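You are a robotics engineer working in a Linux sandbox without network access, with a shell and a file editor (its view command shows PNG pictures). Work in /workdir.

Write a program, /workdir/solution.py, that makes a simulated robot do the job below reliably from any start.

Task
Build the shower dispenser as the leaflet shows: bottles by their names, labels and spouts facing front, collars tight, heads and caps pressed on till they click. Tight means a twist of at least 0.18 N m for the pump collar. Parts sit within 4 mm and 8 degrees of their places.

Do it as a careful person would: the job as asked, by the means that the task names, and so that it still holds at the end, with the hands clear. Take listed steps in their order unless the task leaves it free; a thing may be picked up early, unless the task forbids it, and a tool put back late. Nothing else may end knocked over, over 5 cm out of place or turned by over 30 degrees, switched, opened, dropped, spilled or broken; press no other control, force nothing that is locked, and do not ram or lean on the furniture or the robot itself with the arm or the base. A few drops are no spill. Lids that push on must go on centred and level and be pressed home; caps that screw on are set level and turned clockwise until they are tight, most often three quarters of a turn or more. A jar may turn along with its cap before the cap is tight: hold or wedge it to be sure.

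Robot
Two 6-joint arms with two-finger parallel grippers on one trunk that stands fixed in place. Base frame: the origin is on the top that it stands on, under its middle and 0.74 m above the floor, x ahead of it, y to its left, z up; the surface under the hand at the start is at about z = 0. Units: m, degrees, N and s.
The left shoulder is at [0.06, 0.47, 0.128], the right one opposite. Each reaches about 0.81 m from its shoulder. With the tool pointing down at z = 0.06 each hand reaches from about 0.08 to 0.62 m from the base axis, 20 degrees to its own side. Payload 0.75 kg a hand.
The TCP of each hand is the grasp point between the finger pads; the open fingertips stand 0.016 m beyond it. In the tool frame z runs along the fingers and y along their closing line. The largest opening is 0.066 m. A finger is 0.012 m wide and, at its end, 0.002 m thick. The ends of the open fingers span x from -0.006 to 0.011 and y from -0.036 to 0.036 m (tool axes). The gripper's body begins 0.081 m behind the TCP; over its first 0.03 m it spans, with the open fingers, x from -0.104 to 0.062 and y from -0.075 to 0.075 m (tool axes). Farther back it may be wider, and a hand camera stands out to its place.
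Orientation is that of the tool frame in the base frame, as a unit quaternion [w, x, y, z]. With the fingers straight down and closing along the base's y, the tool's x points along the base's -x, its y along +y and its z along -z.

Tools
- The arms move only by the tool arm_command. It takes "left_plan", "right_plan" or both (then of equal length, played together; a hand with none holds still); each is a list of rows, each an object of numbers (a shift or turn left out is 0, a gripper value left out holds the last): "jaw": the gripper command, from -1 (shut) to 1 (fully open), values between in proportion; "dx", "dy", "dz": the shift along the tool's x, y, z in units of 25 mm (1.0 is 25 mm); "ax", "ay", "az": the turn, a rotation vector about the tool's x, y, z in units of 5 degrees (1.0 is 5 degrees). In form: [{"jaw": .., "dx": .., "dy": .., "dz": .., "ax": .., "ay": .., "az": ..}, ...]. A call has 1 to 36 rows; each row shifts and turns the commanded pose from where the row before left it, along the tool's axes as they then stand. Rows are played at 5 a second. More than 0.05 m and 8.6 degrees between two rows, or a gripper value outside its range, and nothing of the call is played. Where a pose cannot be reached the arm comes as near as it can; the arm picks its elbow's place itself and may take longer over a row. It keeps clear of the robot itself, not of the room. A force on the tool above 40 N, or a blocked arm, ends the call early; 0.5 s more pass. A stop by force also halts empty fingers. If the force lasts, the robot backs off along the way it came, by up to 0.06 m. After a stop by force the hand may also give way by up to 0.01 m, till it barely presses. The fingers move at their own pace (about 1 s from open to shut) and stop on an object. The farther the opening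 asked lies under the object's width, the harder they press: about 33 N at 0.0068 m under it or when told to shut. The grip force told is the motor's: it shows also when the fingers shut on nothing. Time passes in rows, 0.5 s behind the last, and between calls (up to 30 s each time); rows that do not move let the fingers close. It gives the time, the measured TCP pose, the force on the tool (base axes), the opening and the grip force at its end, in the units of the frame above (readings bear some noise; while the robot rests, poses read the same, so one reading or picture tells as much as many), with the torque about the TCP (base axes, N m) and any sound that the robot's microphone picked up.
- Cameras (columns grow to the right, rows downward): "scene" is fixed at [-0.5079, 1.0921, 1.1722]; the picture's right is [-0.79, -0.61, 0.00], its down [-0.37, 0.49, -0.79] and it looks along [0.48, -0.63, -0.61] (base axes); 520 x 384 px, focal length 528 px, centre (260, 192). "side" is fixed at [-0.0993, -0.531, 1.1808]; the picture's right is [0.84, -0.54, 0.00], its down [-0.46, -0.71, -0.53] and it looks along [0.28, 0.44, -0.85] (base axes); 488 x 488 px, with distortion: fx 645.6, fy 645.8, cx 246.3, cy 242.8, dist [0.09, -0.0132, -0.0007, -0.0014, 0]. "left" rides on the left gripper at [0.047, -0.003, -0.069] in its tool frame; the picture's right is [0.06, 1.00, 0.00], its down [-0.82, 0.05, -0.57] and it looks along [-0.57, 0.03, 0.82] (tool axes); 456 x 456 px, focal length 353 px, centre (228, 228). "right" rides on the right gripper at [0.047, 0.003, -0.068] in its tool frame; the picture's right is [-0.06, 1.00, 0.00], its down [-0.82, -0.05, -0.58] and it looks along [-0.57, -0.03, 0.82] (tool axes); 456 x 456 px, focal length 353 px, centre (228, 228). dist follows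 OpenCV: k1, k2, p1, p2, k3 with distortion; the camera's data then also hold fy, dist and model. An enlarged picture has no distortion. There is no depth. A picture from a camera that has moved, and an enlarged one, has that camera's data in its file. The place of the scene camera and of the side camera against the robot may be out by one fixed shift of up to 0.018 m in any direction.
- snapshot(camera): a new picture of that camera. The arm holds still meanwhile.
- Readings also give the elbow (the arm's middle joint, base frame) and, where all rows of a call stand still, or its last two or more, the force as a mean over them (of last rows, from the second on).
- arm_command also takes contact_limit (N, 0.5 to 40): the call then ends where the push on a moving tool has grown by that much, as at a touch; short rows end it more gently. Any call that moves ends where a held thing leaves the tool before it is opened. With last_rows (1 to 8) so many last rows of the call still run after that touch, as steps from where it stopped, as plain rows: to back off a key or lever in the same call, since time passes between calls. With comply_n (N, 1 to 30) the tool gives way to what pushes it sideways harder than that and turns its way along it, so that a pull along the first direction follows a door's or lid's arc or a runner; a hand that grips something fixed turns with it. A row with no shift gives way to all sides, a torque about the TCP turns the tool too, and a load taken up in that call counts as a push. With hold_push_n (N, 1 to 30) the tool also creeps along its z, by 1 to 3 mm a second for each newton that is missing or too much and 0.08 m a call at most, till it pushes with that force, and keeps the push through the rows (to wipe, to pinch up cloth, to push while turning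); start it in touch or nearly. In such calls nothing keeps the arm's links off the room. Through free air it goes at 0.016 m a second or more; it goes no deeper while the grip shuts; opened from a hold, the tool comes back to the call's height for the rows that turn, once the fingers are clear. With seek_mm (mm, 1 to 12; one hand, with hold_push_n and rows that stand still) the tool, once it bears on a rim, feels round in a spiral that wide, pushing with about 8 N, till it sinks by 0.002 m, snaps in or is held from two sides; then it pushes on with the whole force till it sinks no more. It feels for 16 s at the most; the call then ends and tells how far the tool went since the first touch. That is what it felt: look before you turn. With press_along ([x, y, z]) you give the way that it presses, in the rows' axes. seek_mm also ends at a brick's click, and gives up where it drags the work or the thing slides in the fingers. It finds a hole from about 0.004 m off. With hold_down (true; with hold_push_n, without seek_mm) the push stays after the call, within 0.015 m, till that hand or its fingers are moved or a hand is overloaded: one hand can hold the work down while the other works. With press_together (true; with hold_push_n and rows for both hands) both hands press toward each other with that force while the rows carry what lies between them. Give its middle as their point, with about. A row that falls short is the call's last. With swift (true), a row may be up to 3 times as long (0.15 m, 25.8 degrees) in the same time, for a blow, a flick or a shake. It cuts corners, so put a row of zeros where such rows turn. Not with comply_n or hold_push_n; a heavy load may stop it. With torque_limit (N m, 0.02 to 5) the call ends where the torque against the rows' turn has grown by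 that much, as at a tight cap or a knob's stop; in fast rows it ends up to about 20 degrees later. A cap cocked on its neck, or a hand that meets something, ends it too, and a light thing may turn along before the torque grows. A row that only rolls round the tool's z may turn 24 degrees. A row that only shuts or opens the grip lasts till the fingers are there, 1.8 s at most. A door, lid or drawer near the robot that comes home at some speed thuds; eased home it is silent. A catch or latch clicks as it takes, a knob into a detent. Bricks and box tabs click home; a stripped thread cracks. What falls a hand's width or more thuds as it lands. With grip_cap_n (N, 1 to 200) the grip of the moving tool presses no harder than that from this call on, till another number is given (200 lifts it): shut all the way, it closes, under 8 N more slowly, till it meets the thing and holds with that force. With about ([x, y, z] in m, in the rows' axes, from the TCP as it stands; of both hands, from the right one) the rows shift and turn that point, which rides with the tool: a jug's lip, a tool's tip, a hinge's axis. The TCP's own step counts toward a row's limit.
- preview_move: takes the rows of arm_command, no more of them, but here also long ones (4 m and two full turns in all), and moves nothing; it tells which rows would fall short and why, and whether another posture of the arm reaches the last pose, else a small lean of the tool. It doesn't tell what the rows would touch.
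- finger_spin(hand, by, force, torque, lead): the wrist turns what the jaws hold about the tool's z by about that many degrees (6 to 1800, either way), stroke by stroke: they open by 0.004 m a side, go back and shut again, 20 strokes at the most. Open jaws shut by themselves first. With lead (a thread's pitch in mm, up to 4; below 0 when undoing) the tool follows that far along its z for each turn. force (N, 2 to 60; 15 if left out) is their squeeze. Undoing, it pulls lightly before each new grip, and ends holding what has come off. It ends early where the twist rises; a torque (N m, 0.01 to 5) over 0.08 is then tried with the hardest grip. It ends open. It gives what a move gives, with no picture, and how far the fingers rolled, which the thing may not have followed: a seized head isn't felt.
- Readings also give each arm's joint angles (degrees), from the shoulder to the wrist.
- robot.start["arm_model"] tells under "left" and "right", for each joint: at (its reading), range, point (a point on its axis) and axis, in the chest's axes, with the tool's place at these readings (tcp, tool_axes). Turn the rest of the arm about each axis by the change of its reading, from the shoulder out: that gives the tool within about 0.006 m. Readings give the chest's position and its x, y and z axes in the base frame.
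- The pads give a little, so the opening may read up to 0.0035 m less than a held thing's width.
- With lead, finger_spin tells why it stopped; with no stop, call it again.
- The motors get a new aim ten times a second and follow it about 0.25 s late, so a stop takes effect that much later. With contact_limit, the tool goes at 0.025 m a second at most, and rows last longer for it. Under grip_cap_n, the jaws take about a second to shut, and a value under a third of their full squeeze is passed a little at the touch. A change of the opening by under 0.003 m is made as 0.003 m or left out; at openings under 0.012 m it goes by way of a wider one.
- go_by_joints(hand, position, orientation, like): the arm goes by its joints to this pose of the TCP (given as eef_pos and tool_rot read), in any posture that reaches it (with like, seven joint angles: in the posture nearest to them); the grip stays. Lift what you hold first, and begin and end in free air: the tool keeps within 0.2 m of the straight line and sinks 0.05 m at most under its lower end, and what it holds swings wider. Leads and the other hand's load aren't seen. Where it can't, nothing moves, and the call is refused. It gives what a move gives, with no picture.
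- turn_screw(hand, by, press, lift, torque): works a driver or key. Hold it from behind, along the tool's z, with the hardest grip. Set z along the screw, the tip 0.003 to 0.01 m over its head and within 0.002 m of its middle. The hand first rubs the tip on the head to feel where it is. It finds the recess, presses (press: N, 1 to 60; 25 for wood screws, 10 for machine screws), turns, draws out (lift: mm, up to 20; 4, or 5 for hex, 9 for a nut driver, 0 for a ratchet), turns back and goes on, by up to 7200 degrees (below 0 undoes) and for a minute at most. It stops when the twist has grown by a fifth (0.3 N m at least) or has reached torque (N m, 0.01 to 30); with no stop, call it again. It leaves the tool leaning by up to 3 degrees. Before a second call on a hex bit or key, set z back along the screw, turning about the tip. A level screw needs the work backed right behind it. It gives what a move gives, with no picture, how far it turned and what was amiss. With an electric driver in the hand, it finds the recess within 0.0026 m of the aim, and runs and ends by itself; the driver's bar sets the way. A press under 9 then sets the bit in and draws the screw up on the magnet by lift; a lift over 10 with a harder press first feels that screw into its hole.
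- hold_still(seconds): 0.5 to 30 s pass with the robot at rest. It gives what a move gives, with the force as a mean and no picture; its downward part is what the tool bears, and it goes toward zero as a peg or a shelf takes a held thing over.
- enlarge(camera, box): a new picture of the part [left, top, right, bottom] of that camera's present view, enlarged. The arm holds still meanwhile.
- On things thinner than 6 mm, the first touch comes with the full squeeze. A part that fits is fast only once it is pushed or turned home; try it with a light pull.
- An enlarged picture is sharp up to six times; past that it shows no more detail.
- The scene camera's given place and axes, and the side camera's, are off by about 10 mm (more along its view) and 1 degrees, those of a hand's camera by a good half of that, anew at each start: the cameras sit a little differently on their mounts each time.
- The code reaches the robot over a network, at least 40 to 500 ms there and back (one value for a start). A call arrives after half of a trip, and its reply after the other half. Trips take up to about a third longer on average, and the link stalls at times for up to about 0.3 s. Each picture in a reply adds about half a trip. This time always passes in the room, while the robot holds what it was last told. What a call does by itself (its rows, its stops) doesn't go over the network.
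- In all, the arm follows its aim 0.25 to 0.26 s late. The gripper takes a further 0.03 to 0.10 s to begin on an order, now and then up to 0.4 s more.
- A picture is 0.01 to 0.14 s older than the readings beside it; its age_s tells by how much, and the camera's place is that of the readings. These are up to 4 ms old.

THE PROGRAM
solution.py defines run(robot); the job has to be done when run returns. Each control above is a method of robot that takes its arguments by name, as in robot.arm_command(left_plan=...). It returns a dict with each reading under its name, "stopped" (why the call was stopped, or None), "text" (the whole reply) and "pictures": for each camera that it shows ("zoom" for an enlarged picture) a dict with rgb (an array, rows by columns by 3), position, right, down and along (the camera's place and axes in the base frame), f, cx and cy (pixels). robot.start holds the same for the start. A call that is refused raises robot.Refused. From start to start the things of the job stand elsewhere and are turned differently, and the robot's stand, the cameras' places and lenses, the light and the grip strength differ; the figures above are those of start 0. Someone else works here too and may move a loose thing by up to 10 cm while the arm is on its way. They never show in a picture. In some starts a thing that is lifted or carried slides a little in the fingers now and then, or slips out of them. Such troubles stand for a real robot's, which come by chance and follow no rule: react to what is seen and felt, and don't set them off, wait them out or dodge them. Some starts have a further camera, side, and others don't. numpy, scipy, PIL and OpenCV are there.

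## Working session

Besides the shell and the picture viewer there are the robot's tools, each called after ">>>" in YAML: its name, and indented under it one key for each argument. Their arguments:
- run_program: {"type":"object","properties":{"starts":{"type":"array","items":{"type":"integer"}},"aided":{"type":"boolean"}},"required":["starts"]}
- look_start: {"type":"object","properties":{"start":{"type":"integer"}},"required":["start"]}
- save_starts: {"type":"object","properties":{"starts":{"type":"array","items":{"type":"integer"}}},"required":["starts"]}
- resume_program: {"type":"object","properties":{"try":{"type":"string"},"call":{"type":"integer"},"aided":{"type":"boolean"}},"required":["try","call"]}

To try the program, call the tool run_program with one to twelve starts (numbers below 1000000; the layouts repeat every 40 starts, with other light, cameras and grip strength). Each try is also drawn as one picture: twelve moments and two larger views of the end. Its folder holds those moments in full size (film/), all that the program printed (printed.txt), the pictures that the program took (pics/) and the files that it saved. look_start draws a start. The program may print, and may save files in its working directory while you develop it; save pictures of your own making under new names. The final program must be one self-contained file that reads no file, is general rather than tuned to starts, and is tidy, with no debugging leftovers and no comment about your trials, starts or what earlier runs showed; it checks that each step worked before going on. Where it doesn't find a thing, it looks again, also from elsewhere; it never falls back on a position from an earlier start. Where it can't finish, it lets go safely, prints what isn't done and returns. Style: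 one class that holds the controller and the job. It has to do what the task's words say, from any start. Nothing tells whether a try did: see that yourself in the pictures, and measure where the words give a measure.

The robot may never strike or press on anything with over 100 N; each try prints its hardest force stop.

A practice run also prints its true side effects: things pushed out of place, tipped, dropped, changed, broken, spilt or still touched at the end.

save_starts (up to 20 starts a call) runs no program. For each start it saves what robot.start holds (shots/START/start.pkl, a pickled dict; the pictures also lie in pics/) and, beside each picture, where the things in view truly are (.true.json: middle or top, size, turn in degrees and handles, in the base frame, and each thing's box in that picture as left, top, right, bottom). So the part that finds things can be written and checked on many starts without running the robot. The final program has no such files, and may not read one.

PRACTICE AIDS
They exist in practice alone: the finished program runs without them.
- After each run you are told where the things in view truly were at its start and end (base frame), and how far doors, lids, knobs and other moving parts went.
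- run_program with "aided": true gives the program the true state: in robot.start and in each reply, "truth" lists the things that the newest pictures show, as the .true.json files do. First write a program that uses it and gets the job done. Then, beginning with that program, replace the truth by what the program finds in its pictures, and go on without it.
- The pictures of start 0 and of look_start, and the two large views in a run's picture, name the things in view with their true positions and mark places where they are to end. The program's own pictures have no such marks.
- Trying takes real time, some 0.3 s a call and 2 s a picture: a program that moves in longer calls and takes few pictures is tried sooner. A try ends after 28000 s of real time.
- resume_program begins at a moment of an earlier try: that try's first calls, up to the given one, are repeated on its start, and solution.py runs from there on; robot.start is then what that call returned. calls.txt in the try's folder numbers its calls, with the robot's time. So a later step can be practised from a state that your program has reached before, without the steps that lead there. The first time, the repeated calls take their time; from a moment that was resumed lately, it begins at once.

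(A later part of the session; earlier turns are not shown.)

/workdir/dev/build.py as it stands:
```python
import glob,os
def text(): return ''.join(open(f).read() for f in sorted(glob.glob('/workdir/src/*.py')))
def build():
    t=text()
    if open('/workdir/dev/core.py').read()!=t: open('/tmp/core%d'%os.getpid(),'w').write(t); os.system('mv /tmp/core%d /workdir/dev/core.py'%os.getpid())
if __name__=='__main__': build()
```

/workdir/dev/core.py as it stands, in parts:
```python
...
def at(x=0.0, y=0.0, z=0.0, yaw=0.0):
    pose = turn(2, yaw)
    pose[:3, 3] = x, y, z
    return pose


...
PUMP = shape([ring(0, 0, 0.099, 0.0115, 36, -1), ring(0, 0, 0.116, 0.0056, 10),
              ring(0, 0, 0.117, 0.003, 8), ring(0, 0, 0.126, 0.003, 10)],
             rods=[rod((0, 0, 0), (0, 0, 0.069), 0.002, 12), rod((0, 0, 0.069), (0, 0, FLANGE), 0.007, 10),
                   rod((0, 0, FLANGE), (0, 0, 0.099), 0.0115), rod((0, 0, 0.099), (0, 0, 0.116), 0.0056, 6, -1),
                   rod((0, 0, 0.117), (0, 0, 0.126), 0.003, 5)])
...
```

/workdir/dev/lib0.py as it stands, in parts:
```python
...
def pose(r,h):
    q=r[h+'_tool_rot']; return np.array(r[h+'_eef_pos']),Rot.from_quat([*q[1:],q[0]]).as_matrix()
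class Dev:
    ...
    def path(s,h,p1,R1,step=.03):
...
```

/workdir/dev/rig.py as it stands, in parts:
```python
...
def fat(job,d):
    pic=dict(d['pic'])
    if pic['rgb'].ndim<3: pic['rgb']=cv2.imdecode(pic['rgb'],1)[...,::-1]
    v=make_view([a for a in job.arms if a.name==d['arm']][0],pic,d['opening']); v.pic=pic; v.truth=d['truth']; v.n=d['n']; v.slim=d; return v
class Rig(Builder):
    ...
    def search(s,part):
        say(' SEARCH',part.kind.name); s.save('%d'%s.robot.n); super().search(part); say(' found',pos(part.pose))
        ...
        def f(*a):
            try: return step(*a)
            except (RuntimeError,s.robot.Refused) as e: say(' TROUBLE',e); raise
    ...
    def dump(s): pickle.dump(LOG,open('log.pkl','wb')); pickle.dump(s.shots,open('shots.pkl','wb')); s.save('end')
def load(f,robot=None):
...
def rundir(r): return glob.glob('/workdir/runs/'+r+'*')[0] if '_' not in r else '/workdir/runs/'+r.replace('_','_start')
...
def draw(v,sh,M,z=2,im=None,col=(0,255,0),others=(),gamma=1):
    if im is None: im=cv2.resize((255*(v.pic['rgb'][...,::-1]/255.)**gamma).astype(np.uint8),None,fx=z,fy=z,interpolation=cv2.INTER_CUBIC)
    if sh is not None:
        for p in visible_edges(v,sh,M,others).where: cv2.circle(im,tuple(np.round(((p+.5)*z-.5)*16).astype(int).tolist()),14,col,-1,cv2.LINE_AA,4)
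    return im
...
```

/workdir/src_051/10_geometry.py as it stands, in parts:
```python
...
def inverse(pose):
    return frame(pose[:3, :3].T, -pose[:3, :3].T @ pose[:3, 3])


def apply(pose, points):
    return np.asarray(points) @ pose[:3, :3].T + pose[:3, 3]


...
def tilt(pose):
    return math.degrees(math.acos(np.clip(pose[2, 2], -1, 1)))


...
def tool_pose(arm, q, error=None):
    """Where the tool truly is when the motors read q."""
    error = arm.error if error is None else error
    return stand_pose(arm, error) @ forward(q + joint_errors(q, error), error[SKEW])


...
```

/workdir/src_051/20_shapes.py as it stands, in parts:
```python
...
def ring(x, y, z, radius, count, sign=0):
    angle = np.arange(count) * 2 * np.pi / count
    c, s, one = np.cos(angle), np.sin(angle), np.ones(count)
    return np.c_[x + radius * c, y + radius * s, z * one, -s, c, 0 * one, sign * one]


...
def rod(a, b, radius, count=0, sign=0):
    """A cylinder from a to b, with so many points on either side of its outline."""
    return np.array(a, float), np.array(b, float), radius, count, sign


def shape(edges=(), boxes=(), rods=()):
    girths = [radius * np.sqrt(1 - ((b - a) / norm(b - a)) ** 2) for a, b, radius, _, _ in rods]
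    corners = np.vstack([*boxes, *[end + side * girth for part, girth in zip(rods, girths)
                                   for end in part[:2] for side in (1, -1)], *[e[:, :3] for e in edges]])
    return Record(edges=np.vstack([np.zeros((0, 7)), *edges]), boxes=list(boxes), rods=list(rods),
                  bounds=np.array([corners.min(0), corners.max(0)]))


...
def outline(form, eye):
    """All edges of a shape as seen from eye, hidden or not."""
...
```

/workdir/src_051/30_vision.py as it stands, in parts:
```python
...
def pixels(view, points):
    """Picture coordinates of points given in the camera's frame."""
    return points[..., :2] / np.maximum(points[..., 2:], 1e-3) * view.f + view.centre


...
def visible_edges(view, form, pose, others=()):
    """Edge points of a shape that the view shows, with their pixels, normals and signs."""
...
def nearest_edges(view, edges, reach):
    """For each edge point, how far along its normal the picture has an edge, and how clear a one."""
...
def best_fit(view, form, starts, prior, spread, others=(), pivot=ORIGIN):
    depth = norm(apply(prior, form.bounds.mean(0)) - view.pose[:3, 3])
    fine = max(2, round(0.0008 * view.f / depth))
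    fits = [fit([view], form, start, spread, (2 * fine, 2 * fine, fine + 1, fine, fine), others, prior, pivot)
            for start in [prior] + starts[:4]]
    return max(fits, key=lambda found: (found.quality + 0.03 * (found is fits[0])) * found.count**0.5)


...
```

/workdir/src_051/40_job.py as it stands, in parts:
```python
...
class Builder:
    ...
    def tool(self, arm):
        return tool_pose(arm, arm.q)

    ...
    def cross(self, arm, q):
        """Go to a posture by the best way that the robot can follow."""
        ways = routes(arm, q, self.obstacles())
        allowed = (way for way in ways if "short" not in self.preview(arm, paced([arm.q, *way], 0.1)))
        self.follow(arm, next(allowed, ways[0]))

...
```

View /workdir/view/a.png

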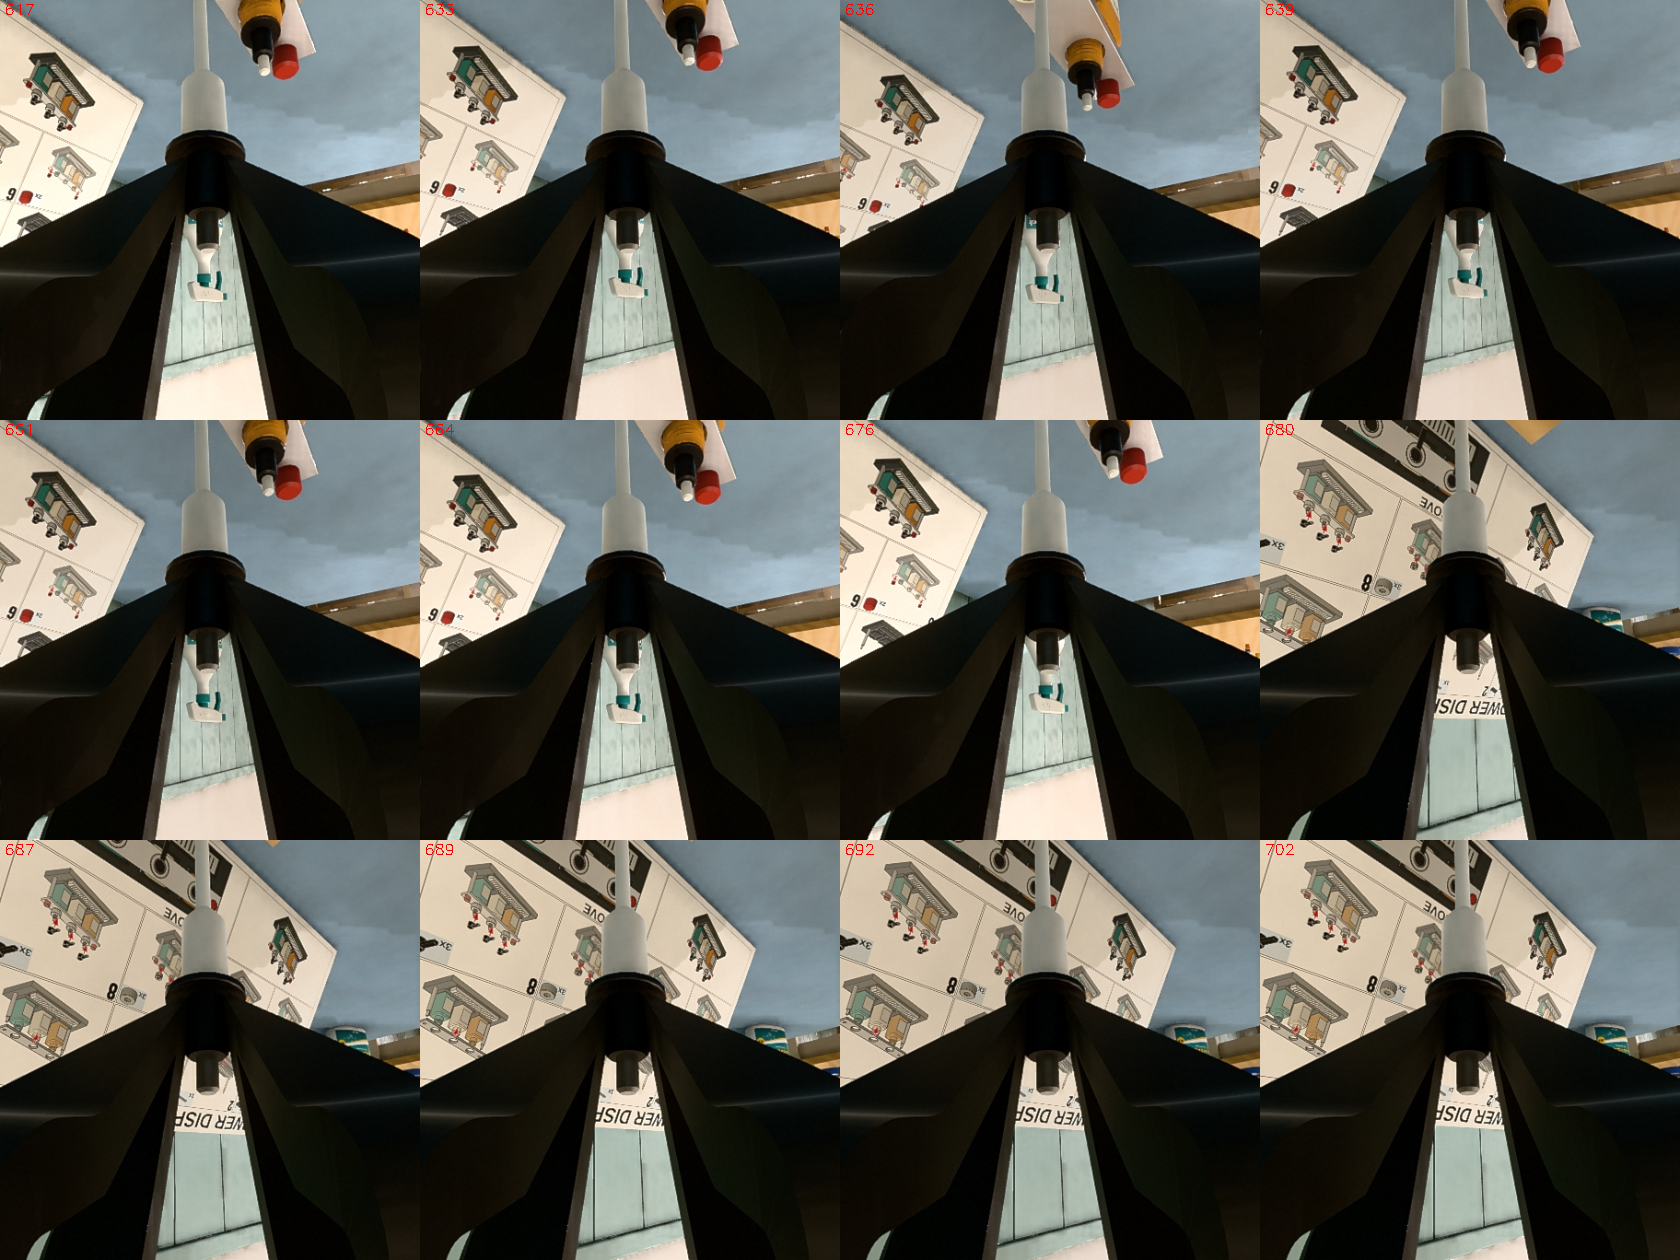

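```bash
cd /workdir/dev && cat > p1.py <<'E'
"""pump in hand: estimate against truth, for all aided runs"""
from rig import *
import re
rows=[]
for run in sorted(glob.glob('/workdir/runs/048_*')+glob.glob('/workdir/runs/05[015]_*')+glob.glob('/workdir/runs/04[23]_*')):
    if not os.path.exists(run+'/shots.pkl'): continue
    j=load(run+'/end.ck'); D={d['n']:d for d in pickle.load(open(run+'/shots.pkl','rb'))}
    cur=None
    for l in open(run+'/log.txt'):
        if 'INSTALL' in l: cur='INSTALL pump' in l and not re.search('collar|head',l); k=0
        if not cur: continue
        if ' plan ' in l: w=l.split(); lean=int(w[4]); arm=w[2]; k=0
        if ' grip ' in l:
            n=int(l.split()[0][1:]); d=D.get(n)
            if not d: continue
            m=[r for f,r in d.get('marks',[]) if np.allclose(f.bounds,PUMP.bounds,atol=.0012)]
            T=[t for t in d['truth'] if t['name']=='soap pump']
            if not m or not T: continue
            v=fat(j,d); P=v.pose@m[-1]; c=apply(P,PUMP.bounds.mean(0)); t=min(T,key=lambda t:norm(c-t['centre']))
            e=(c-t['centre'])*1e3; tool=tool_pose(v.arm,v.q); fwd=np.cross(tool[:3,1],[0,0,1]); fwd/=norm(fwd)
            rows.append((os.path.basename(run),n,lean,k,e@fwd,e@tool[:3,1],e[2],t['tilt'],tilt(P),l.split('grip')[1].strip())); k+=1
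pickle.dump(rows,open('ck/p1.pkl','wb'))
for lean in sorted({r[2] for r in rows}):
    R=[r for r in rows if r[2]==lean and r[3]==1]; a=np.array([r[4:9] for r in R])
    if len(R): print(lean,len(R),'fwd mean %.1f sd %.1f max %.1f'%(a[:,0].mean(),a[:,0].std(),abs(a[:,0]).max()),'side sd %.1f'%a[:,1].std(),'z %.1f'%a[:,2].mean(),'true tilt max',a[:,3].max())
for r in rows:
    if abs(r[4])>2.5 or 'SLID' in r[9]: print(*r[:4],np.round(r[4:9],1),r[9])
E
python3 p1.py
```

```text
-40 4 fwd mean -0.9 sd 3.2 max 4.3 side sd 2.3 z -0.7 true tilt max 1.0
-20 2 fwd mean 0.3 sd 1.0 max 1.2 side sd 0.6 z -1.8 true tilt max 1.0
-10 1 fwd mean -3.4 sd 0.0 max 3.4 side sd 0.0 z -0.7 true tilt max 0.0
0 21 fwd mean -1.2 sd 2.6 max 7.3 side sd 2.9 z -0.4 true tilt max 1.0
10 37 fwd mean -1.2 sd 1.9 max 5.6 side sd 3.1 z -0.1 true tilt max 1.0
20 27 fwd mean -1.5 sd 2.0 max 5.9 side sd 3.4 z -0.4 true tilt max 4.0
30 26 fwd mean -1.1 sd 1.9 max 4.3 side sd 3.4 z -0.3 true tilt max 3.0
40 15 fwd mean -1.5 sd 0.8 max 2.6 side sd 2.2 z -0.8 true tilt max 5.0
042_start45 392 40 0 [-2.7 -0.8 -1.1  0.   0.6] [-0.4  0.4  0.7 -0.1 -0.3  0.5] q0.65 w0.0105
042_start45 398 40 1 [-2.6 -1.3 -1.1  1.   0.3] [ 0.6 -0.1  0.3  0.  -0.4 -0.1] q0.67 w0.0105
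042_start69 422 30 0 [-2.6  2.7 -0.6  0.   0.3] [-0.5  0.4  0.1  0.   0.  -0. ] q0.51 w0.0106
042_start69 428 30 1 [-2.6  2.6 -0.8  1.   0.5] [ 0.1 -0.4  0.4 -0.   0.   0.1] q0.55 w0.0106
042_start69 475 20 0 [-2.6  2.3  0.   0.   0.1] [ 0.1 -0.1  0.1  0.  -0.1 -0.2] q0.58 w0.0106
042_start69 479 20 1 [-2.7  2.2 -0.5  0.   0.4] [-0.2  0.1  0.1  0.1 -0.  -0.5] q0.63 w0.0106
043_start44 455 10 0 [-2.9 -1.6 -0.8  0.   0.5] [-0.1  0.2  0.2  0.   0.1 -0.1] q0.76 w0.0106
043_start44 459 10 1 [-2.6 -1.8 -0.4  0.   0.3] [ 0.  -0.1  0.1 -0.   0.1  0.1] q0.75 w0.0106
043_start49 503 -10 0 [-3.3 -3.  -1.6  0.   0. ] [ 0.4 -0.6 -0.2 -0.2 -0.  -0.4] q0.84 w0.0109
043_start49 507 -10 1 [-3.4 -2.  -0.7  0.   0.4] [-0.2  0.2 -0.2 -0.   0.  -0. ] q0.77 w0.0109
043_start50 442 20 0 [-0.7 -2.8 -2.2  1.   3.1] [ 0.1 -0.   4.9 -0.2  3.4  0.7] q0.64 w0.0107 SLID
043_start56 425 20 0 [-3.4  4.8  0.7  1.   0.7] [ 0.1 -0.2  0.3  0.1 -0.  -0.3] q0.69 w0.0106
043_start56 429 20 1 [-3.4  4.7 -0.2  0.   0.3] [-0.2  0.1  0.  -0.  -0.   0.1] q0.64 w0.0106
043_start56 479 10 0 [-4.8 -4.4 -0.3  0.   0.4] [ 0.2  0.   0.3 -0.  -0.1  0. ] q0.73 w0.0106
043_start56 483 10 1 [-4.9 -3.9 -0.1  1.   0.4] [-0.2  0.   0.   0.   0.1 -0. ] q0.79 w0.0106
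043_start56 539 30 1 [-4.2  5.5 -0.3  1.   5.3] [-0.7  0.1  2.3 -0.1  5.1  0.3] q0.80 w0.0106 SLID
043_start56 550 30 2 [-4.5  5.5 -1.8  5.   0.5] [ 0.4 -0.1 -0.3  0.  -0.  -0.2] q0.78 w0.0106
043_start56 603 20 0 [-3.   4.3 -0.5  1.   0.6] [-0.2  0.   0.3  0.  -0.1 -0.2] q0.70 w0.0106
043_start56 607 20 1 [-3.4  4.  -0.5  1.   0.7] [-0.  -0.2  0.3  0.  -0.  -0.1] q0.71 w0.0106
043_start57 467 10 0 [-2.6 -0.1  0.4  0.   0.6] [-0.2 -0.2  0.4 -0.1 -0.1  0.2] q0.76 w0.0106
043_start57 471 10 1 [-2.7  0.3 -0.1  1.   0.2] [-0.2 -0.   0.1 -0.1  0.   0.2] q0.77 w0.0106
048_start60 461 20 0 [-2.7  4.1 -0.4  0.   0.5] [ 0.4 -0.3  0.5 -0.2 -0.1  0.8] q0.67 w0.0105
048_start60 467 20 1 [-2.6  4.5  0.   1.   0.4] [-0.7  0.1 -0.4 -0.   0.2  0.2] q0.67 w0.0105
048_start60 518 10 0 [-2.5  4.5  0.8  0.   0.1] [-0.1 -0.1  0.5 -0.1 -0.1  0.2] q0.78 w0.0105
048_start60 522 10 1 [-2.5  4.3  0.2  1.   0.3] [-0.1  0.1  0.3 -0.   0.1  0.1] q0.78 w0.0105
048_start60 576 0 1 [-2.5  4.1 -0.1  0.   0.1] [-0.2 -0.   0.  -0.1 -0.  -0. ] q0.83 w0.0105
048_start61 480 20 0 [-6.4  5.9 -2.   0.   4.1] [-1.1  0.1  2.3 -0.2  4.   0.7] q0.64 w0.0106 SLID
048_start61 486 20 1 [-5.9  5.5 -2.7  4.   0.1] [-0.1  0.2  0.4 -0.  -0.1  0. ] q0.63 w0.0106
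048_start61 539 10 0 [-5.6  4.2  0.3  0.   0.2] [ 0.1  0.   0.4 -0.   0.   0. ] q0.64 w0.0106
048_start61 543 10 1 [-5.6  5.   0.   0.   0.4] [-0.2 -0.1 -0.3 -0.2  0.1  0.4] q0.81 w0.0106
048_start61 592 0 0 [-4.   5.4 -0.6  0.   0.3] [-0.2 -0.  -0.   0.2  0.   0. ] q0.79 w0.0106
048_start61 596 0 1 [-4.1  5.3 -0.   1.   0.5] [ 0.1  0.1  0.3  0.1 -0.1  0. ] q0.79 w0.0106
048_start62 452 30 0 [ 3.4 -5.7  0.1  1.   1.4] [-0.3 -0.1  0.5  0.  -0.1 -0.2] q0.58 w0.0108
048_start62 458 30 1 [ 3.4 -6.2 -0.5  1.   0.4] [ 0.3 -0.1  0.1  0.1  0.1 -0.3] q0.65 w0.0108
048_start62 509 20 0 [ 3.5 -6.2  0.4  0.   0.2] [-0.1 -0.2  0.2  0.   0.1 -0.1] q0.59 w0.0106
048_start62 513 20 1 [ 3.6 -5.5 -0.1  0.   0.2] [-0.1 -0.1  0.2 -0.   0.   0.2] q0.63 w0.0106
048_start62 566 0 0 [-7.8 -0.5 -1.4  0.   0.3] [ 1.  -0.4 -0.4 -0.1  0.2  0. ] q0.60 w0.0106
048_start62 570 0 1 [-7.3 -0.6 -1.3  0.   0.2] [ 0.2 -0.1 -0.5 -0.1  0.2  0. ] q0.67 w0.0106
048_start63 444 -40 0 [ 3.8 -2.2 -0.3  0.   1. ] [-0.3  0.5 -0.5  0.   1.2  0.1] q0.68 w0.0105
048_start63 448 -40 1 [ 4.2 -1.8 -0.3  1.   0.5] [ 0.4 -0.  -0.1  0.  -0.2  0.1] q0.69 w0.0105
048_start63 506 -40 0 [-4.4  4.7 -0.8  0.   0.4] [-0.5 -0.2 -0.4  0.   0.3  0.1] q0.79 w0.0105
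048_start63 510 -40 1 [-4.3  4.5 -0.5  1.   0.1] [ 0.2 -0.3 -0.1  0.   0.1  0.1] q0.82 w0.0105
048_start66 448 30 0 [-3.4  4.9 -0.6  0.   0.3] [ 0.3  0.1  0.2  0.  -0.1 -0.2] q0.68 w0.0106
048_start66 454 30 1 [-3.6  4.3 -0.8  0.   0.2] [-0.   0.1  0.  -0.  -0.   0. ] q0.67 w0.0106
048_start66 512 10 1 [-2.6  4.4  0.3  0.   0.6] [-0.3  0.3 -0.2  0.1  0.1 -0.1] q0.77 w0.0106
048_start66 567 0 0 [-3.6  4.8 -0.5  0.   0.4] [ 0.2  0.7  0.  -0.4 -0.1 -0. ] q0.74 w0.0106
048_start66 571 0 1 [-3.5  4.7 -0.5  1.   0.1] [-0.1 -0.2  0.  -0.   0.   0. ] q0.74 w0.0106
048_start84 476 10 0 [-3.1 -2.7 -0.4  0.   0.5] [-0.1 -0.2  0.   0.1  0.  -0.3] q0.73 w0.0105
048_start84 480 10 1 [-3.3 -2.5 -0.2  0.   0.1] [-0.2  0.2  0.3  0.1 -0.1 -0.1] q0.77 w0.0105
048_start84 539 30 1 [-3.9  3.2 -0.3  1.   7.3] [-0.1  0.4  1.6 -0.   6.6  0. ] q0.71 w0.0105 SLID
048_start84 546 30 2 [-3.8  2.9 -1.5  7.   0.6] [-0.1 -0.3  0.2 -0.  -0.2  0.1] q0.67 w0.0105
048_start84 554 30 3 [-2.7  2.6 -0.7  7.   1. ] [-0.2  0.4 -0.1  0.  -0.8 -0. ] q0.68 w0.0105
048_start84 566 30 4 [-2.5  3.4 -0.5  5.   0.4] [ 0.2 -0.   0.2 -0.  -0.2  0.1] q0.69 w0.0105
048_start84 572 30 5 [-2.6  2.9 -0.7  6.   0.1] [-0.1  0.1  0.1  0.  -0.1 -0.1] q0.60 w0.0105
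048_start98 517 30 0 [-2.6 -1.7 -0.4  0.   0.4] [-0.  -0.5  0.5 -0.1 -0.2  0.4] q0.62 w0.0106
050_start119 436 40 0 [-2.7  4.   0.   1.   0.4] [-0.3  0.4  0.3 -0.  -0.3  0.1] q0.72 w0.0103
050_start119 496 20 0 [-2.9  4.7 -0.2  0.   0.5] [-0.5 -0.2  0.1  0.  -0.  -0.1] q0.74 w0.0106
050_start119 553 10 0 [-2.7  4.7  0.4  1.   0.4] [-0.4  0.1  0.4  0.1 -0.1 -0.2] q0.81 w0.0106
050_start121 493 10 0 [-5.2  3.7  0.   0.   0. ] [-0.  -0.   0.3 -0.  -0.   0. ] q0.63 w0.0107
050_start121 497 10 1 [-4.7  3.8 -0.6  0.   0.2] [-0.3  0.1  0.   0.   0.  -0. ] q0.66 w0.0107
050_start121 549 0 0 [-5.3  3.8  0.1  0.   0.1] [-0.7  0.1 -0.4 -0.  -0.1  0. ] q0.69 w0.0107
050_start121 553 0 1 [-4.7  4.5 -0.7  1.   0.5] [-0.1 -0.   0.1 -0.  -0.1  0. ] q0.60 w0.0107
050_start121 603 0 0 [-4.4  3.4 -0.5  1.   0.5] [ 0.  -0.5 -0.5  0.1  0.2 -0. ] q0.74 w0.0107
050_start121 607 0 1 [-4.9  3.  -0.1  0.   0.6] [ 0.3 -0.2 -0.2 -0.1 -0.  -0. ] q0.76 w0.0107
050_start123 501 20 0 [-3.   5.8  0.1  1.   0.4] [ 0.1  0.1  0.2 -0.2 -0.   0.6] q0.73 w0.0107
050_start123 505 20 1 [-3.7  5.5 -0.3  1.   0.2] [-0.1  0.1  0.1  0.  -0.1 -0. ] q0.72 w0.0107
051_start128 444 40 0 [-3.4 -1.4 -1.6  0.   3.4] [ 0.5 -0.   1.8 -0.   4.1  0.4] q0.66 w0.0105 SLID
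051_start61 456 20 0 [-7.   5.7 -1.5  1.   4.1] [-0.7  0.1  2.4 -0.1  3.8  0.5] q0.66 w0.0106 SLID
051_start61 462 20 1 [-5.6  5.8 -1.6  3.   0.4] [-0.3 -0.1  0.2 -0.  -0.1  0.1] q0.69 w0.0106
051_start61 516 10 0 [-5.5  4.2  0.4  1.   0.4] [-0.4 -0.2  0.2 -0.2 -0.1  0.3] q0.84 w0.0106
051_start61 520 10 1 [-5.4  4.3  0.3  0.   0. ] [ 0.1  0.1 -0.  -0.1  0.1  0.1] q0.83 w0.0106
051_start61 575 0 0 [-3.3  5.8  0.2  0.   0.4] [-0.2 -0.2  0.2 -0.4 -0.2  0. ] q0.73 w0.0106
051_start61 579 0 1 [-3.5  5.9 -0.1  1.   0.3] [ 0.2  0.2  0.2 -0.1 -0.   0. ] q0.71 w0.0106
051_start73 506 40 0 [-2.3 -0.3  0.1  0.   5.8] [ 0.1 -0.1  1.1  0.   5.6 -0. ] q0.55 w0.0105 SLID
055_start148 441 40 0 [-2.6 -2.  -0.8  0.   0.6] [-0.1 -0.3  1.3  0.  -0.5 -0.2] q0.65 w0.0105
055_start148 499 30 0 [-4.6 -1.4 -1.5  1.   3.6] [-0.6 -0.2  2.3 -0.   3.6  0.1] q0.65 w0.0105 SLID
055_start148 503 30 1 [-4.3 -1.4 -1.7  3.   0.6] [-0.3  0.   0.3 -0.1 -0.1  0.6] q0.70 w0.0105
```

```bash
cd /workdir && sed -n '/^def visible_edges/,/^def usual_colour/p' src/30_vision.py; sed -n '/^def rod/,/^def shape/p' src/20_shapes.py; sed -n '/^def departure/,/^def in_fingers/p' src/32_search.py
```

```text
def visible_edges(view, form, pose, others=()):
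    """Edge points of a shape that the view shows, with their pixels, normals and signs."""
    relative = inverse(view.pose) @ pose
    eye = inverse(relative)[:3, 3]
    edges = outline(form, eye)
    points = edges[:, :3]
    where = pixels(view, apply(relative, points))
    tangent = pixels(view, apply(relative, points + 1e-4 * edges[:, 3:6])) - where
    normal = tangent[:, ::-1] * [1, -1] / (norm(tangent, axis=1, keepdims=True) + 1e-12)
    keep = (sample(view.free, where[None], cv2.INTER_NEAREST)[0] > 0)
    keep &= ~hidden(form, eye, points, -0.0001)
    for other, place in others:
        into = inverse(place) @ pose
        keep &= ~hidden(other, apply(into, eye), apply(into, points), 0.0005)
    return Record(index=np.flatnonzero(keep), points=points[keep], where=where[keep],
                  normal=normal[keep], sign=edges[keep, 6])


def nearest_edges(view, edges, reach):
    """For each edge point, how far along its normal the picture has an edge, and how clear a one."""
    steps = np.arange(-reach - 1, reach + 1.01, 0.5)
    across = edges.where[:, None] + edges.normal[:, None] * steps[:, None]
    along = edges.normal[:, None, ::-1] * [1, -1]
    profile = sum(sample(view.tone, across + k * along, cv2.INTER_CUBIC) for k in (-1.5, 0, 1.5)) / 3
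    change = profile[:, 2:] - profile[:, :-2]
    inside = ((across > 3) & (across < np.array(view.free.shape[::-1]) - 4)).all(2)[:, 1:-1]
    strength = norm(change, axis=2) * (change.sum(2) * edges.sign[:, None] >= 0) * inside
    before, here, after = strength[:, :-2], strength[:, 1:-1], strength[:, 2:]
    score = (here >= before) * (here > after) * here * np.exp(-0.5 * (steps[2:-2] / reach) ** 2)
    best = np.arange(len(score)), score.argmax(1)
    shift = 0.25 * (before - after)[best] / np.minimum((before - 2 * here + after)[best], -1e-6)
    found = score[best] > 0
    return (steps[2:-2][best[1]] + shift) * found, np.minimum(here[best] / 0.08, 1) * found


def fit(views, form, pose, spread, reaches=(6, 4, 3, 2, 2), others=(), prior=None, pivot=ORIGIN):
    """Move a shape until its edges lie on those in the views.

    spread is how far it may leave its prior pose along (m) and about (degrees) the axes of pivot,
    a frame fixed to it. The result's quality is the share of its visible edge points that were found.
    """
    prior = pose if prior is None else prior
    lever = np.array([untwist(inverse(pivot) @ twist(1e-6 * step) @ pivot) for step in np.eye(6)]) / 1e-6
    stiffness = lever / (np.r_[spread[:3], np.radians(spread[3:])] + 1e-6) ** 2 @ lever.T
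    result = Record(pose=pose, quality=0.0, count=0, information=np.zeros((6, 6)))
    for reach in reaches:
        rows = [np.zeros((0, 8))]
        for view in views:
            edges = visible_edges(view, form, pose, others)
            if len(edges.points):
                relative = inverse(view.pose) @ pose
                seen = apply(relative, edges.points)
                depth = -(edges.normal * seen[:, :2]).sum(1) / seen[:, 2]
                shift = np.c_[edges.normal, depth] * view.f / seen[:, 2:] @ relative[:3, :3]
                rows.append(np.column_stack([shift, np.cross(edges.points, shift),
                                             *nearest_edges(view, edges, reach)]))
        rows = np.vstack(rows)
        if len(rows) < 8:
            return result
        slope, gap, clear = rows[:, :6], rows[:, 6], rows[:, 7]
        away, step = untwist(inverse(prior) @ pose), np.zeros(6)
        for scale in (1, 0.6, 0.4, 0.3, 0.3):
            weighted = slope.T * clear / (1 + ((gap - slope @ step) / (scale * reach)) ** 2) ** 2
            step = solve(weighted @ slope + stiffness, weighted @ gap - stiffness @ away)
        pose = pose @ twist(step)
        result = Record(pose=pose, quality=np.mean(clear * (abs(gap - slope @ step) < 0.4 * reach)),
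                        count=len(rows), information=weighted @ slope)
    return result


def edge_maps(view):
    """How much of an edge the picture has at each pixel, for twelve directions."""
    gx = cv2.Sobel(view.tone, cv2.CV_32F, 1, 0, scale=1 / 8)
    gy = cv2.Sobel(view.tone, cv2.CV_32F, 0, 1, scale=1 / 8)
    xx, xy, yy = (gx * gx).sum(2), (gx * gy).sum(2), (gy * gy).sum(2)
    direction = 0.5 * np.arctan2(2 * xy, xx - yy)
    strength = (xx + yy) / (xx + yy + 0.06**2) * view.free
    return [cv2.GaussianBlur(strength * (np.cos(direction - k * np.pi / 12) ** 12 - 0.25), (0, 0), 1.5)
            for k in range(12)]


def peaks(score, window):
    """Rows and columns of a map's local maxima, the highest first."""
    places = np.argwhere(score >= cv2.dilate(score, np.ones((window, window), np.uint8)))
    return places[np.argsort(-score[tuple(places.T)])]


def slide(view, form, poses, axes, reach, others=()):
    """Shift each pose along two axes to where its edges match the view; the best come first."""
    maps, scored = np.array(edge_maps(view)), []
    for pose in poses:
        edges = visible_edges(view, form, pose, others)
        if len(edges.points) >= 8:
            layers = (np.arctan2(*edges.normal.T[::-1]) * 12 / np.pi).round().astype(int) % 12
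            seen = apply(inverse(view.pose) @ pose, edges.points).astype(np.float32)
            count = int(np.clip(1.4 * reach * view.f / np.median(seen[:, 2]), 3, 45))
            shifts = np.dstack(np.meshgrid(*[np.linspace(-reach, reach, count)] * 2)) @ axes
            where = pixels(view, seen + np.float32(shifts @ view.pose[:3, :3])[:, :, None])
            where = where.round().astype(int).clip(0, np.array(view.free.shape[::-1]) - 1)
            score = maps[layers, where[..., 1], where[..., 0]].sum(2)
            scored += [(score[i, j], at(*shifts[i, j]) @ pose) for i, j in peaks(score, 5)[:4]]
    return [pose for _, pose in sorted(scored, key=lambda item: -item[0])]


def best_fit(view, form, starts, prior, spread, others=(), pivot=ORIGIN):
    depth = norm(apply(prior, form.bounds.mean(0)) - view.pose[:3, 3])
    fine = max(2, round(0.0008 * view.f / depth))
    fits = [fit([view], form, start, spread, (2 * fine, 2 * fine, fine + 1, fine, fine), others, prior, pivot)
            for start in [prior] + starts[:4]]
    return max(fits, key=lambda found: (found.quality + 0.03 * (found is fits[0])) * found.count**0.5)


def refit(view, form, pose, spread, others=()):
    """Fit a shape that stands near a pose, from the best starts that spread allows."""
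    step = math.degrees(0.003 / abs(form.bounds[:, :2]).max())
    turns, rises = int(2 * spread[5] / step), int(2.1 * spread[2] / 0.003)
    poses = [pose @ at(z=0.003 * i, yaw=step * k)
             for i in range(-rises, rises + 1) for k in range(-turns, turns + 1)]
    return best_fit(view, form, slide(view, form, poses, np.eye(3)[:2], 3 * spread[0], others),
                    pose, spread, others)


def usual_colour(views):
def rod(a, b, radius, count=0, sign=0):
    """A cylinder from a to b, with so many points on either side of its outline."""
    return np.array(a, float), np.array(b, float), radius, count, sign


def shape(edges=(), boxes=(), rods=()):
def departure(kind, pose, other):
    """How far a part has shifted, at the height where it is gripped, and tilted between two poses."""
    gripped = (0, 0, kind.tip)
    return norm(apply(pose, gripped) - apply(other, gripped)), tilt(inverse(pose) @ other)


def in_fingers(view, kind, tool, in_hand, others=()):
```

```bash
cd /workdir/dev && cat > p2.py <<'E'
"""overlay of the pump before / after a false slide"""
from rig import *
ims=[]
for r,n in (('055_148',499),('048_84',539),('051_73',506)):
    run=rundir(r); j=load(run+'/end.ck'); D=pickle.load(open(run+'/shots.pkl','rb'))
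    i=[d['n'] for d in D].index(n); v=fat(j,D[i])
    for k in (i-1,i):
        m=[p for f,p in D[k].get('marks',[]) if np.allclose(f.bounds,PUMP.bounds,atol=.0012)][-1]
        im=draw(v,PUMP,v.pose@m,z=3,gamma=.6)[0:900,490:870]; ims.append(np.ascontiguousarray(im))
cv2.imwrite('/workdir/view/a.png',cv2.resize(np.hstack(ims),None,fx=.8,fy=.8,interpolation=cv2.INTER_AREA))
E
python3 p2.py
```

```text
(no output)
```

View /workdir/view/a.png

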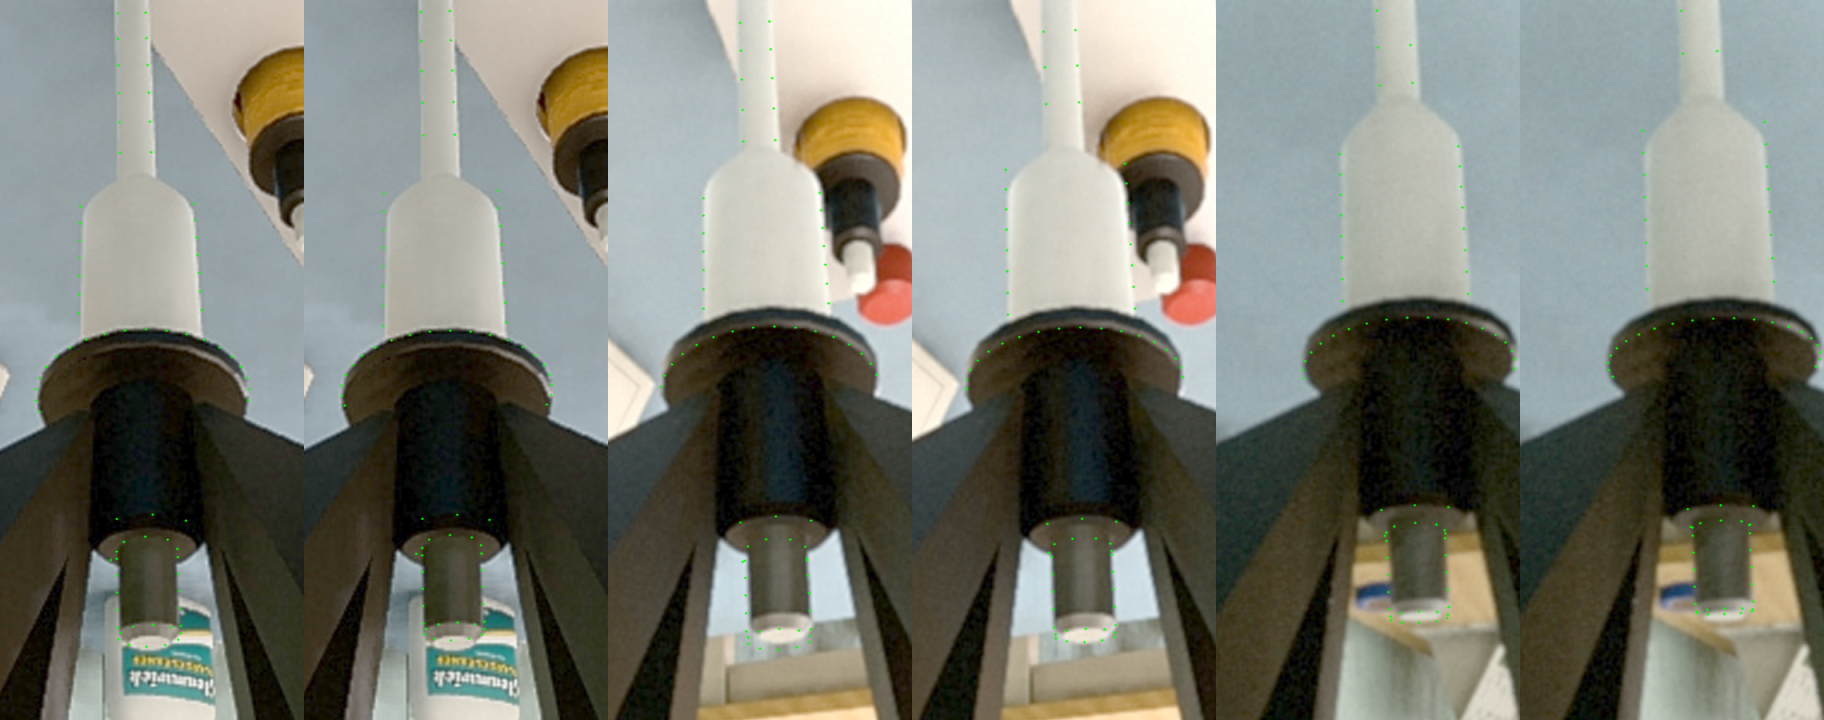

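```bash
cd /workdir/dev && cat > p3.py <<'E'
"""fit the pump's dimensions on pictures of it held (tilt as at the grip)"""
from rig import *
import re
from scipy.optimize import least_squares
names='tube chamber zf0 rf body zb zs0 stem zs1 rs1'.split()
p0=np.array([.0023,.007,.097,.0115,.0056,.116,.117,.003,.126,.003])
def model(p):
    tube,ch,zf0,rf,body,zb,zs0,stem,zs1,rs1=p
    return shape([ring(0,0,zf0,rf,24,-1),ring(0,0,.099,rf,24,-1),ring(0,0,zb,body,12),ring(0,0,zs0,stem,8),ring(0,0,zs1,rs1,12)],
      rods=[rod((0,0,0),(0,0,.066),tube,12),rod((0,0,.072),(0,0,zf0),ch,10),rod((0,0,zf0),(0,0,.099),rf),rod((0,0,.099),(0,0,zb),body,6,-1),rod((0,0,zs0),(0,0,zs1),stem,5)])
def cases():
    out=[]
    for run in sorted(glob.glob('/workdir/runs/048_*')+glob.glob('/workdir/runs/05[015]_*')+glob.glob('/workdir/runs/04[23]_*')):
        if not os.path.exists(run+'/shots.pkl'): continue
        j=load(run+'/end.ck'); D={d['n']:d for d in pickle.load(open(run+'/shots.pkl','rb'))}; cur=None
        mk=lambda d:[r for f,r in d.get('marks',[]) if abs(f.bounds[1,2]-.126)<.003 and abs(f.bounds[1,0]-.0115)<.002][-1]
        for l in open(run+'/log.txt'):
            if 'INSTALL' in l: cur='INSTALL pump' in l and not re.search('collar|head',l)
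            if not cur: continue
            n=int(l.split()[0][1:])
            if ' plan ' in l: lean=int(l.split()[4])
            if 'take refit' in l: out.append(dict(run=os.path.basename(run),lean=lean,take=fat(j,D[n]),rel=mk(D[n]),held=[]))
            if ' grip ' in l: out[-1]['held'].append(fat(j,D[n]))
    return out
if __name__=='__main__':
    C=[c for c in cases() if c['held']][::2]; print(len(C)); p=p0.copy()
    V=[c['held'][0] for c in C]; P0=[v.pose@c['rel'] for v,c in zip(V,C)]; P=list(P0)
    for it in range(6):
        M=model(p); A=[];b=[]; H=np.zeros((len(p),)*2); g=np.zeros(len(p)); Q=[]
        for i,v in enumerate(V):
            f=best_fit(v,M,[at(z=z)@P0[i] for z in(-.002,-.001,.001,.002)],P0[i],(.0007,.0007,.001,.2,.2,0)); P[i]=f.pose; Q.append(f.quality)
            e=visible_edges(v,M,f.pose); gap,clear=nearest_edges(v,e,4 if it<3 else 3); rel=inverse(v.pose)@f.pose; eye=inverse(rel)[:3,3]
            def off(M,d=np.zeros(3)): return ((pixels(v,apply(rel,outline(M,eye)[e.index,:3]+d))-e.where)*e.normal).sum(1)
            J=np.array([off(model(p+1e-5*u))/1e-5 for u in np.eye(len(p))]).T; K=np.array([off(M,1e-5*u)/1e-5 for u in np.eye(3)]).T
            w=clear/(1+(gap/1.5)**2)**2
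            KK=K.T*w@K+np.eye(3)/.0005**2; JK=J.T*w@K; away=(inverse(P0[i])@f.pose)[:3,3]
            H+=J.T*w@J-JK@solve(KK,JK.T); g+=J.T*w@gap-JK@solve(KK,K.T*w@gap-away/.0005**2)
        p+=solve(H+np.eye(len(p))/.001**2,g); print('q %.3f'%np.mean(Q),dict(zip(names,(p*1e3).round(2))))
E
python3 p3.py 2>&1 | sed 's/np.float64//g'; sed -n '/^def shape/,/^def hidden/p' ../src/20_shapes.py
```

```text
67
q 0.643 {'tube': (2.47), 'chamber': (6.95), 'zf0': (97.11), 'rf': (11.28), 'body': (5.66), 'zb': (116.14), 'zs0': (117.14), 'stem': (2.92), 'zs1': (126.08), 'rs1': (2.96)}
q 0.727 {'tube': (2.53), 'chamber': (6.93), 'zf0': (97.23), 'rf': (11.19), 'body': (5.68), 'zb': (116.26), 'zs0': (117.22), 'stem': (2.89), 'zs1': (126.15), 'rs1': (2.94)}
q 0.743 {'tube': (2.54), 'chamber': (6.92), 'zf0': (97.49), 'rf': (11.12), 'body': (5.68), 'zb': (116.34), 'zs0': (117.27), 'stem': (2.88), 'zs1': (126.2), 'rs1': (2.93)}
q 0.748 {'tube': (2.54), 'chamber': (6.91), 'zf0': (97.73), 'rf': (11.09), 'body': (5.69), 'zb': (116.39), 'zs0': (117.33), 'stem': (2.87), 'zs1': (126.24), 'rs1': (2.92)}
q 0.758 {'tube': (2.54), 'chamber': (6.91), 'zf0': (98.05), 'rf': (11.07), 'body': (5.69), 'zb': (116.43), 'zs0': (117.38), 'stem': (2.87), 'zs1': (126.27), 'rs1': (2.92)}
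q 0.771 {'tube': (2.54), 'chamber': (6.91), 'zf0': (98.69), 'rf': (11.09), 'body': (5.69), 'zb': (116.43), 'zs0': (117.37), 'stem': (2.87), 'zs1': (126.26), 'rs1': (2.92)}
def shape(edges=(), boxes=(), rods=()):
    girths = [radius * np.sqrt(1 - ((b - a) / norm(b - a)) ** 2) for a, b, radius, _, _ in rods]
    corners = np.vstack([*boxes, *[end + side * girth for part, girth in zip(rods, girths)
                                   for end in part[:2] for side in (1, -1)], *[e[:, :3] for e in edges]])
    return Record(edges=np.vstack([np.zeros((0, 7)), *edges]), boxes=list(boxes), rods=list(rods),
                  bounds=np.array([corners.min(0), corners.max(0)]))


def joined(members):
    """One shape from shapes and the places that they are shifted to."""
    return shape([form.edges + np.r_[shift, np.zeros(4)] for form, shift in members],
                 [solid + shift for form, shift in members for solid in form.boxes],
                 [(a + shift, b + shift, *rest) for form, shift in members for a, b, *rest in form.rods])


def detail(form, centre, radius):
    """The same solids, with only the edges near a point."""
    return shape([form.edges[norm(form.edges[:, :3] - centre, axis=1) < radius]], form.boxes,
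                 [(a, b, girth, count * (norm((a + b) / 2 - centre) < radius), sign)
                  for a, b, girth, count, sign in form.rods])


def outline(form, eye):
    """All edges of a shape as seen from eye, hidden or not."""
    edges = [form.edges]
    for a, b, radius, count, sign in form.rods:
        if count:
            axis = (b - a) / norm(b - a)
            toward = eye - a - axis * ((eye - a) @ axis)
            near = min(radius / norm(toward), 1)
            toward /= norm(toward)
            aside = math.sqrt(1 - near**2) * np.cross(axis, toward)
            right, left = radius * (near * toward + aside), radius * (near * toward - aside)
            edges += [line(a + right, b + right, count, sign), line(b + left, a + left, count, sign)]
    return np.vstack(edges)


def hidden(form, eye, points, margin):
```

```bash
cd /workdir/dev && sed -i 's/ring(0,0,.099,rf,24,-1)/ring(0,0,zf0+TH,rf,24,-1)/; s/(0,0,.099),rf),rod((0,0,.099)/(0,0,zf0+TH),rf),rod((0,0,zf0+TH)/; s/^def model/TH=float(os.environ.get("TH",.0015))\ndef model/; s/p0=np.array(\[.0023,.007,.097,.0115/p0=np.array([.0025,.007,.097,.011/' p3.py && for t in .0015 .002; do TH=$t python3 p3.py 2>&1 | sed 's/np.float64//g' | tail -2 & done; wait; python3 - <<'E'
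import json,glob
f=glob.glob('/workdir/shots/*/pics/*scene.true.json')[0]
d=json.load(open(f)); d=d if isinstance(d,list) else d.get('things',d)
print([t for t in d if t['name']=='soap pump'][0])
E
grep -n "FLANGE\|PUMP\b" ../src/*.py | cut -c1-170
```

```text
q 0.755 {'tube': (2.54), 'chamber': (6.92), 'zf0': (97.55), 'rf': (11.12), 'body': (5.65), 'zb': (116.64), 'zs0': (117.67), 'stem': (2.87), 'zs1': (126.53), 'rs1': (2.91)}
q 0.753 {'tube': (2.54), 'chamber': (6.92), 'zf0': (97.34), 'rf': (11.12), 'body': (5.66), 'zb': (116.52), 'zs0': (117.54), 'stem': (2.87), 'zs1': (126.41), 'rs1': (2.92)}
{'name': 'soap pump', 'centre': [0.477, -0.136, 0.074], 'size': [0.023, 0.023, 0.126], 'yaw': -89.0, 'tilt': 0, 'foot_top_z': [0.011, 0.137]}
../src/22_parts.py:31:FLANGE = 0.097
../src/22_parts.py:32:PUMP = shape([ring(0, 0, 0.099, 0.0115, 36, -1), ring(0, 0, 0.116, 0.0056, 10),
../src/22_parts.py:34:             rods=[rod((0, 0, 0), (0, 0, 0.069), 0.002, 12), rod((0, 0, 0.069), (0, 0, FLANGE), 0.007, 10),
../src/22_parts.py:35:                   rod((0, 0, FLANGE), (0, 0, 0.099), 0.0115), rod((0, 0, 0.099), (0, 0, 0.116), 0.0056, 6, -1),
../src/24_kinds.py:39:SOAP_PUMP = kind("pump", PUMP, None, 15, [at(0, y, NECK - FLANGE) for y in POCKETS],
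../src/24_kinds.py:40:                 width=0.012, tip=0.1015, lift=0.112, entry=FLANGE, stances=[])
../src/24_kinds.py:47:RACK_HOLES = [at(0, y, RACK_TOP - FLANGE) for y in (-0.05, 0, 0.05)]
../src/24_kinds.py:50:STEPS = [DRIP_GRID, *BOTTLES[::-1], LOCK_BAR, LOCK_CAP, SOAP_PUMP, PUMP_COLLAR, PUMP_HEAD]
../src/40_job.py:237:                self.parts += [make_part(SOAP_PUMP, None if rack.lost else rack.pose @ hole, rack, hole)
../src/40_job.py:279:        for pose in sorted([hole, *self.free_seats(SOAP_PUMP)], key=lambda pose: apart(pose, pump.pose)):
../src/40_job.py:281:            for view in self.look_from(arm, [gaze(arm, apply(pose, (0, 0, FLANGE)), 0, 0, 0.18, 0.22)]):
../src/40_job.py:282:                if examine(view, SOAP_PUMP, pose, self.obstacles(pump)).sure > 0.7:
../src/40_job.py:290:        if thing.kind is SOAP_PUMP and self.hangs_somewhere(thing):
../src/40_job.py:418:            if kind is SOAP_PUMP:
../src/40_job.py:496:        part, hangs = arm.held, arm.held.kind is SOAP_PUMP
../src/40_job.py:501:        top = 0.008 + FLANGE * hangs
../src/40_job.py:618:            if place is not goal and kind is not SOAP_PUMP:
../src/40_job.py:784:                if part.kind is SOAP_PUMP:
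```

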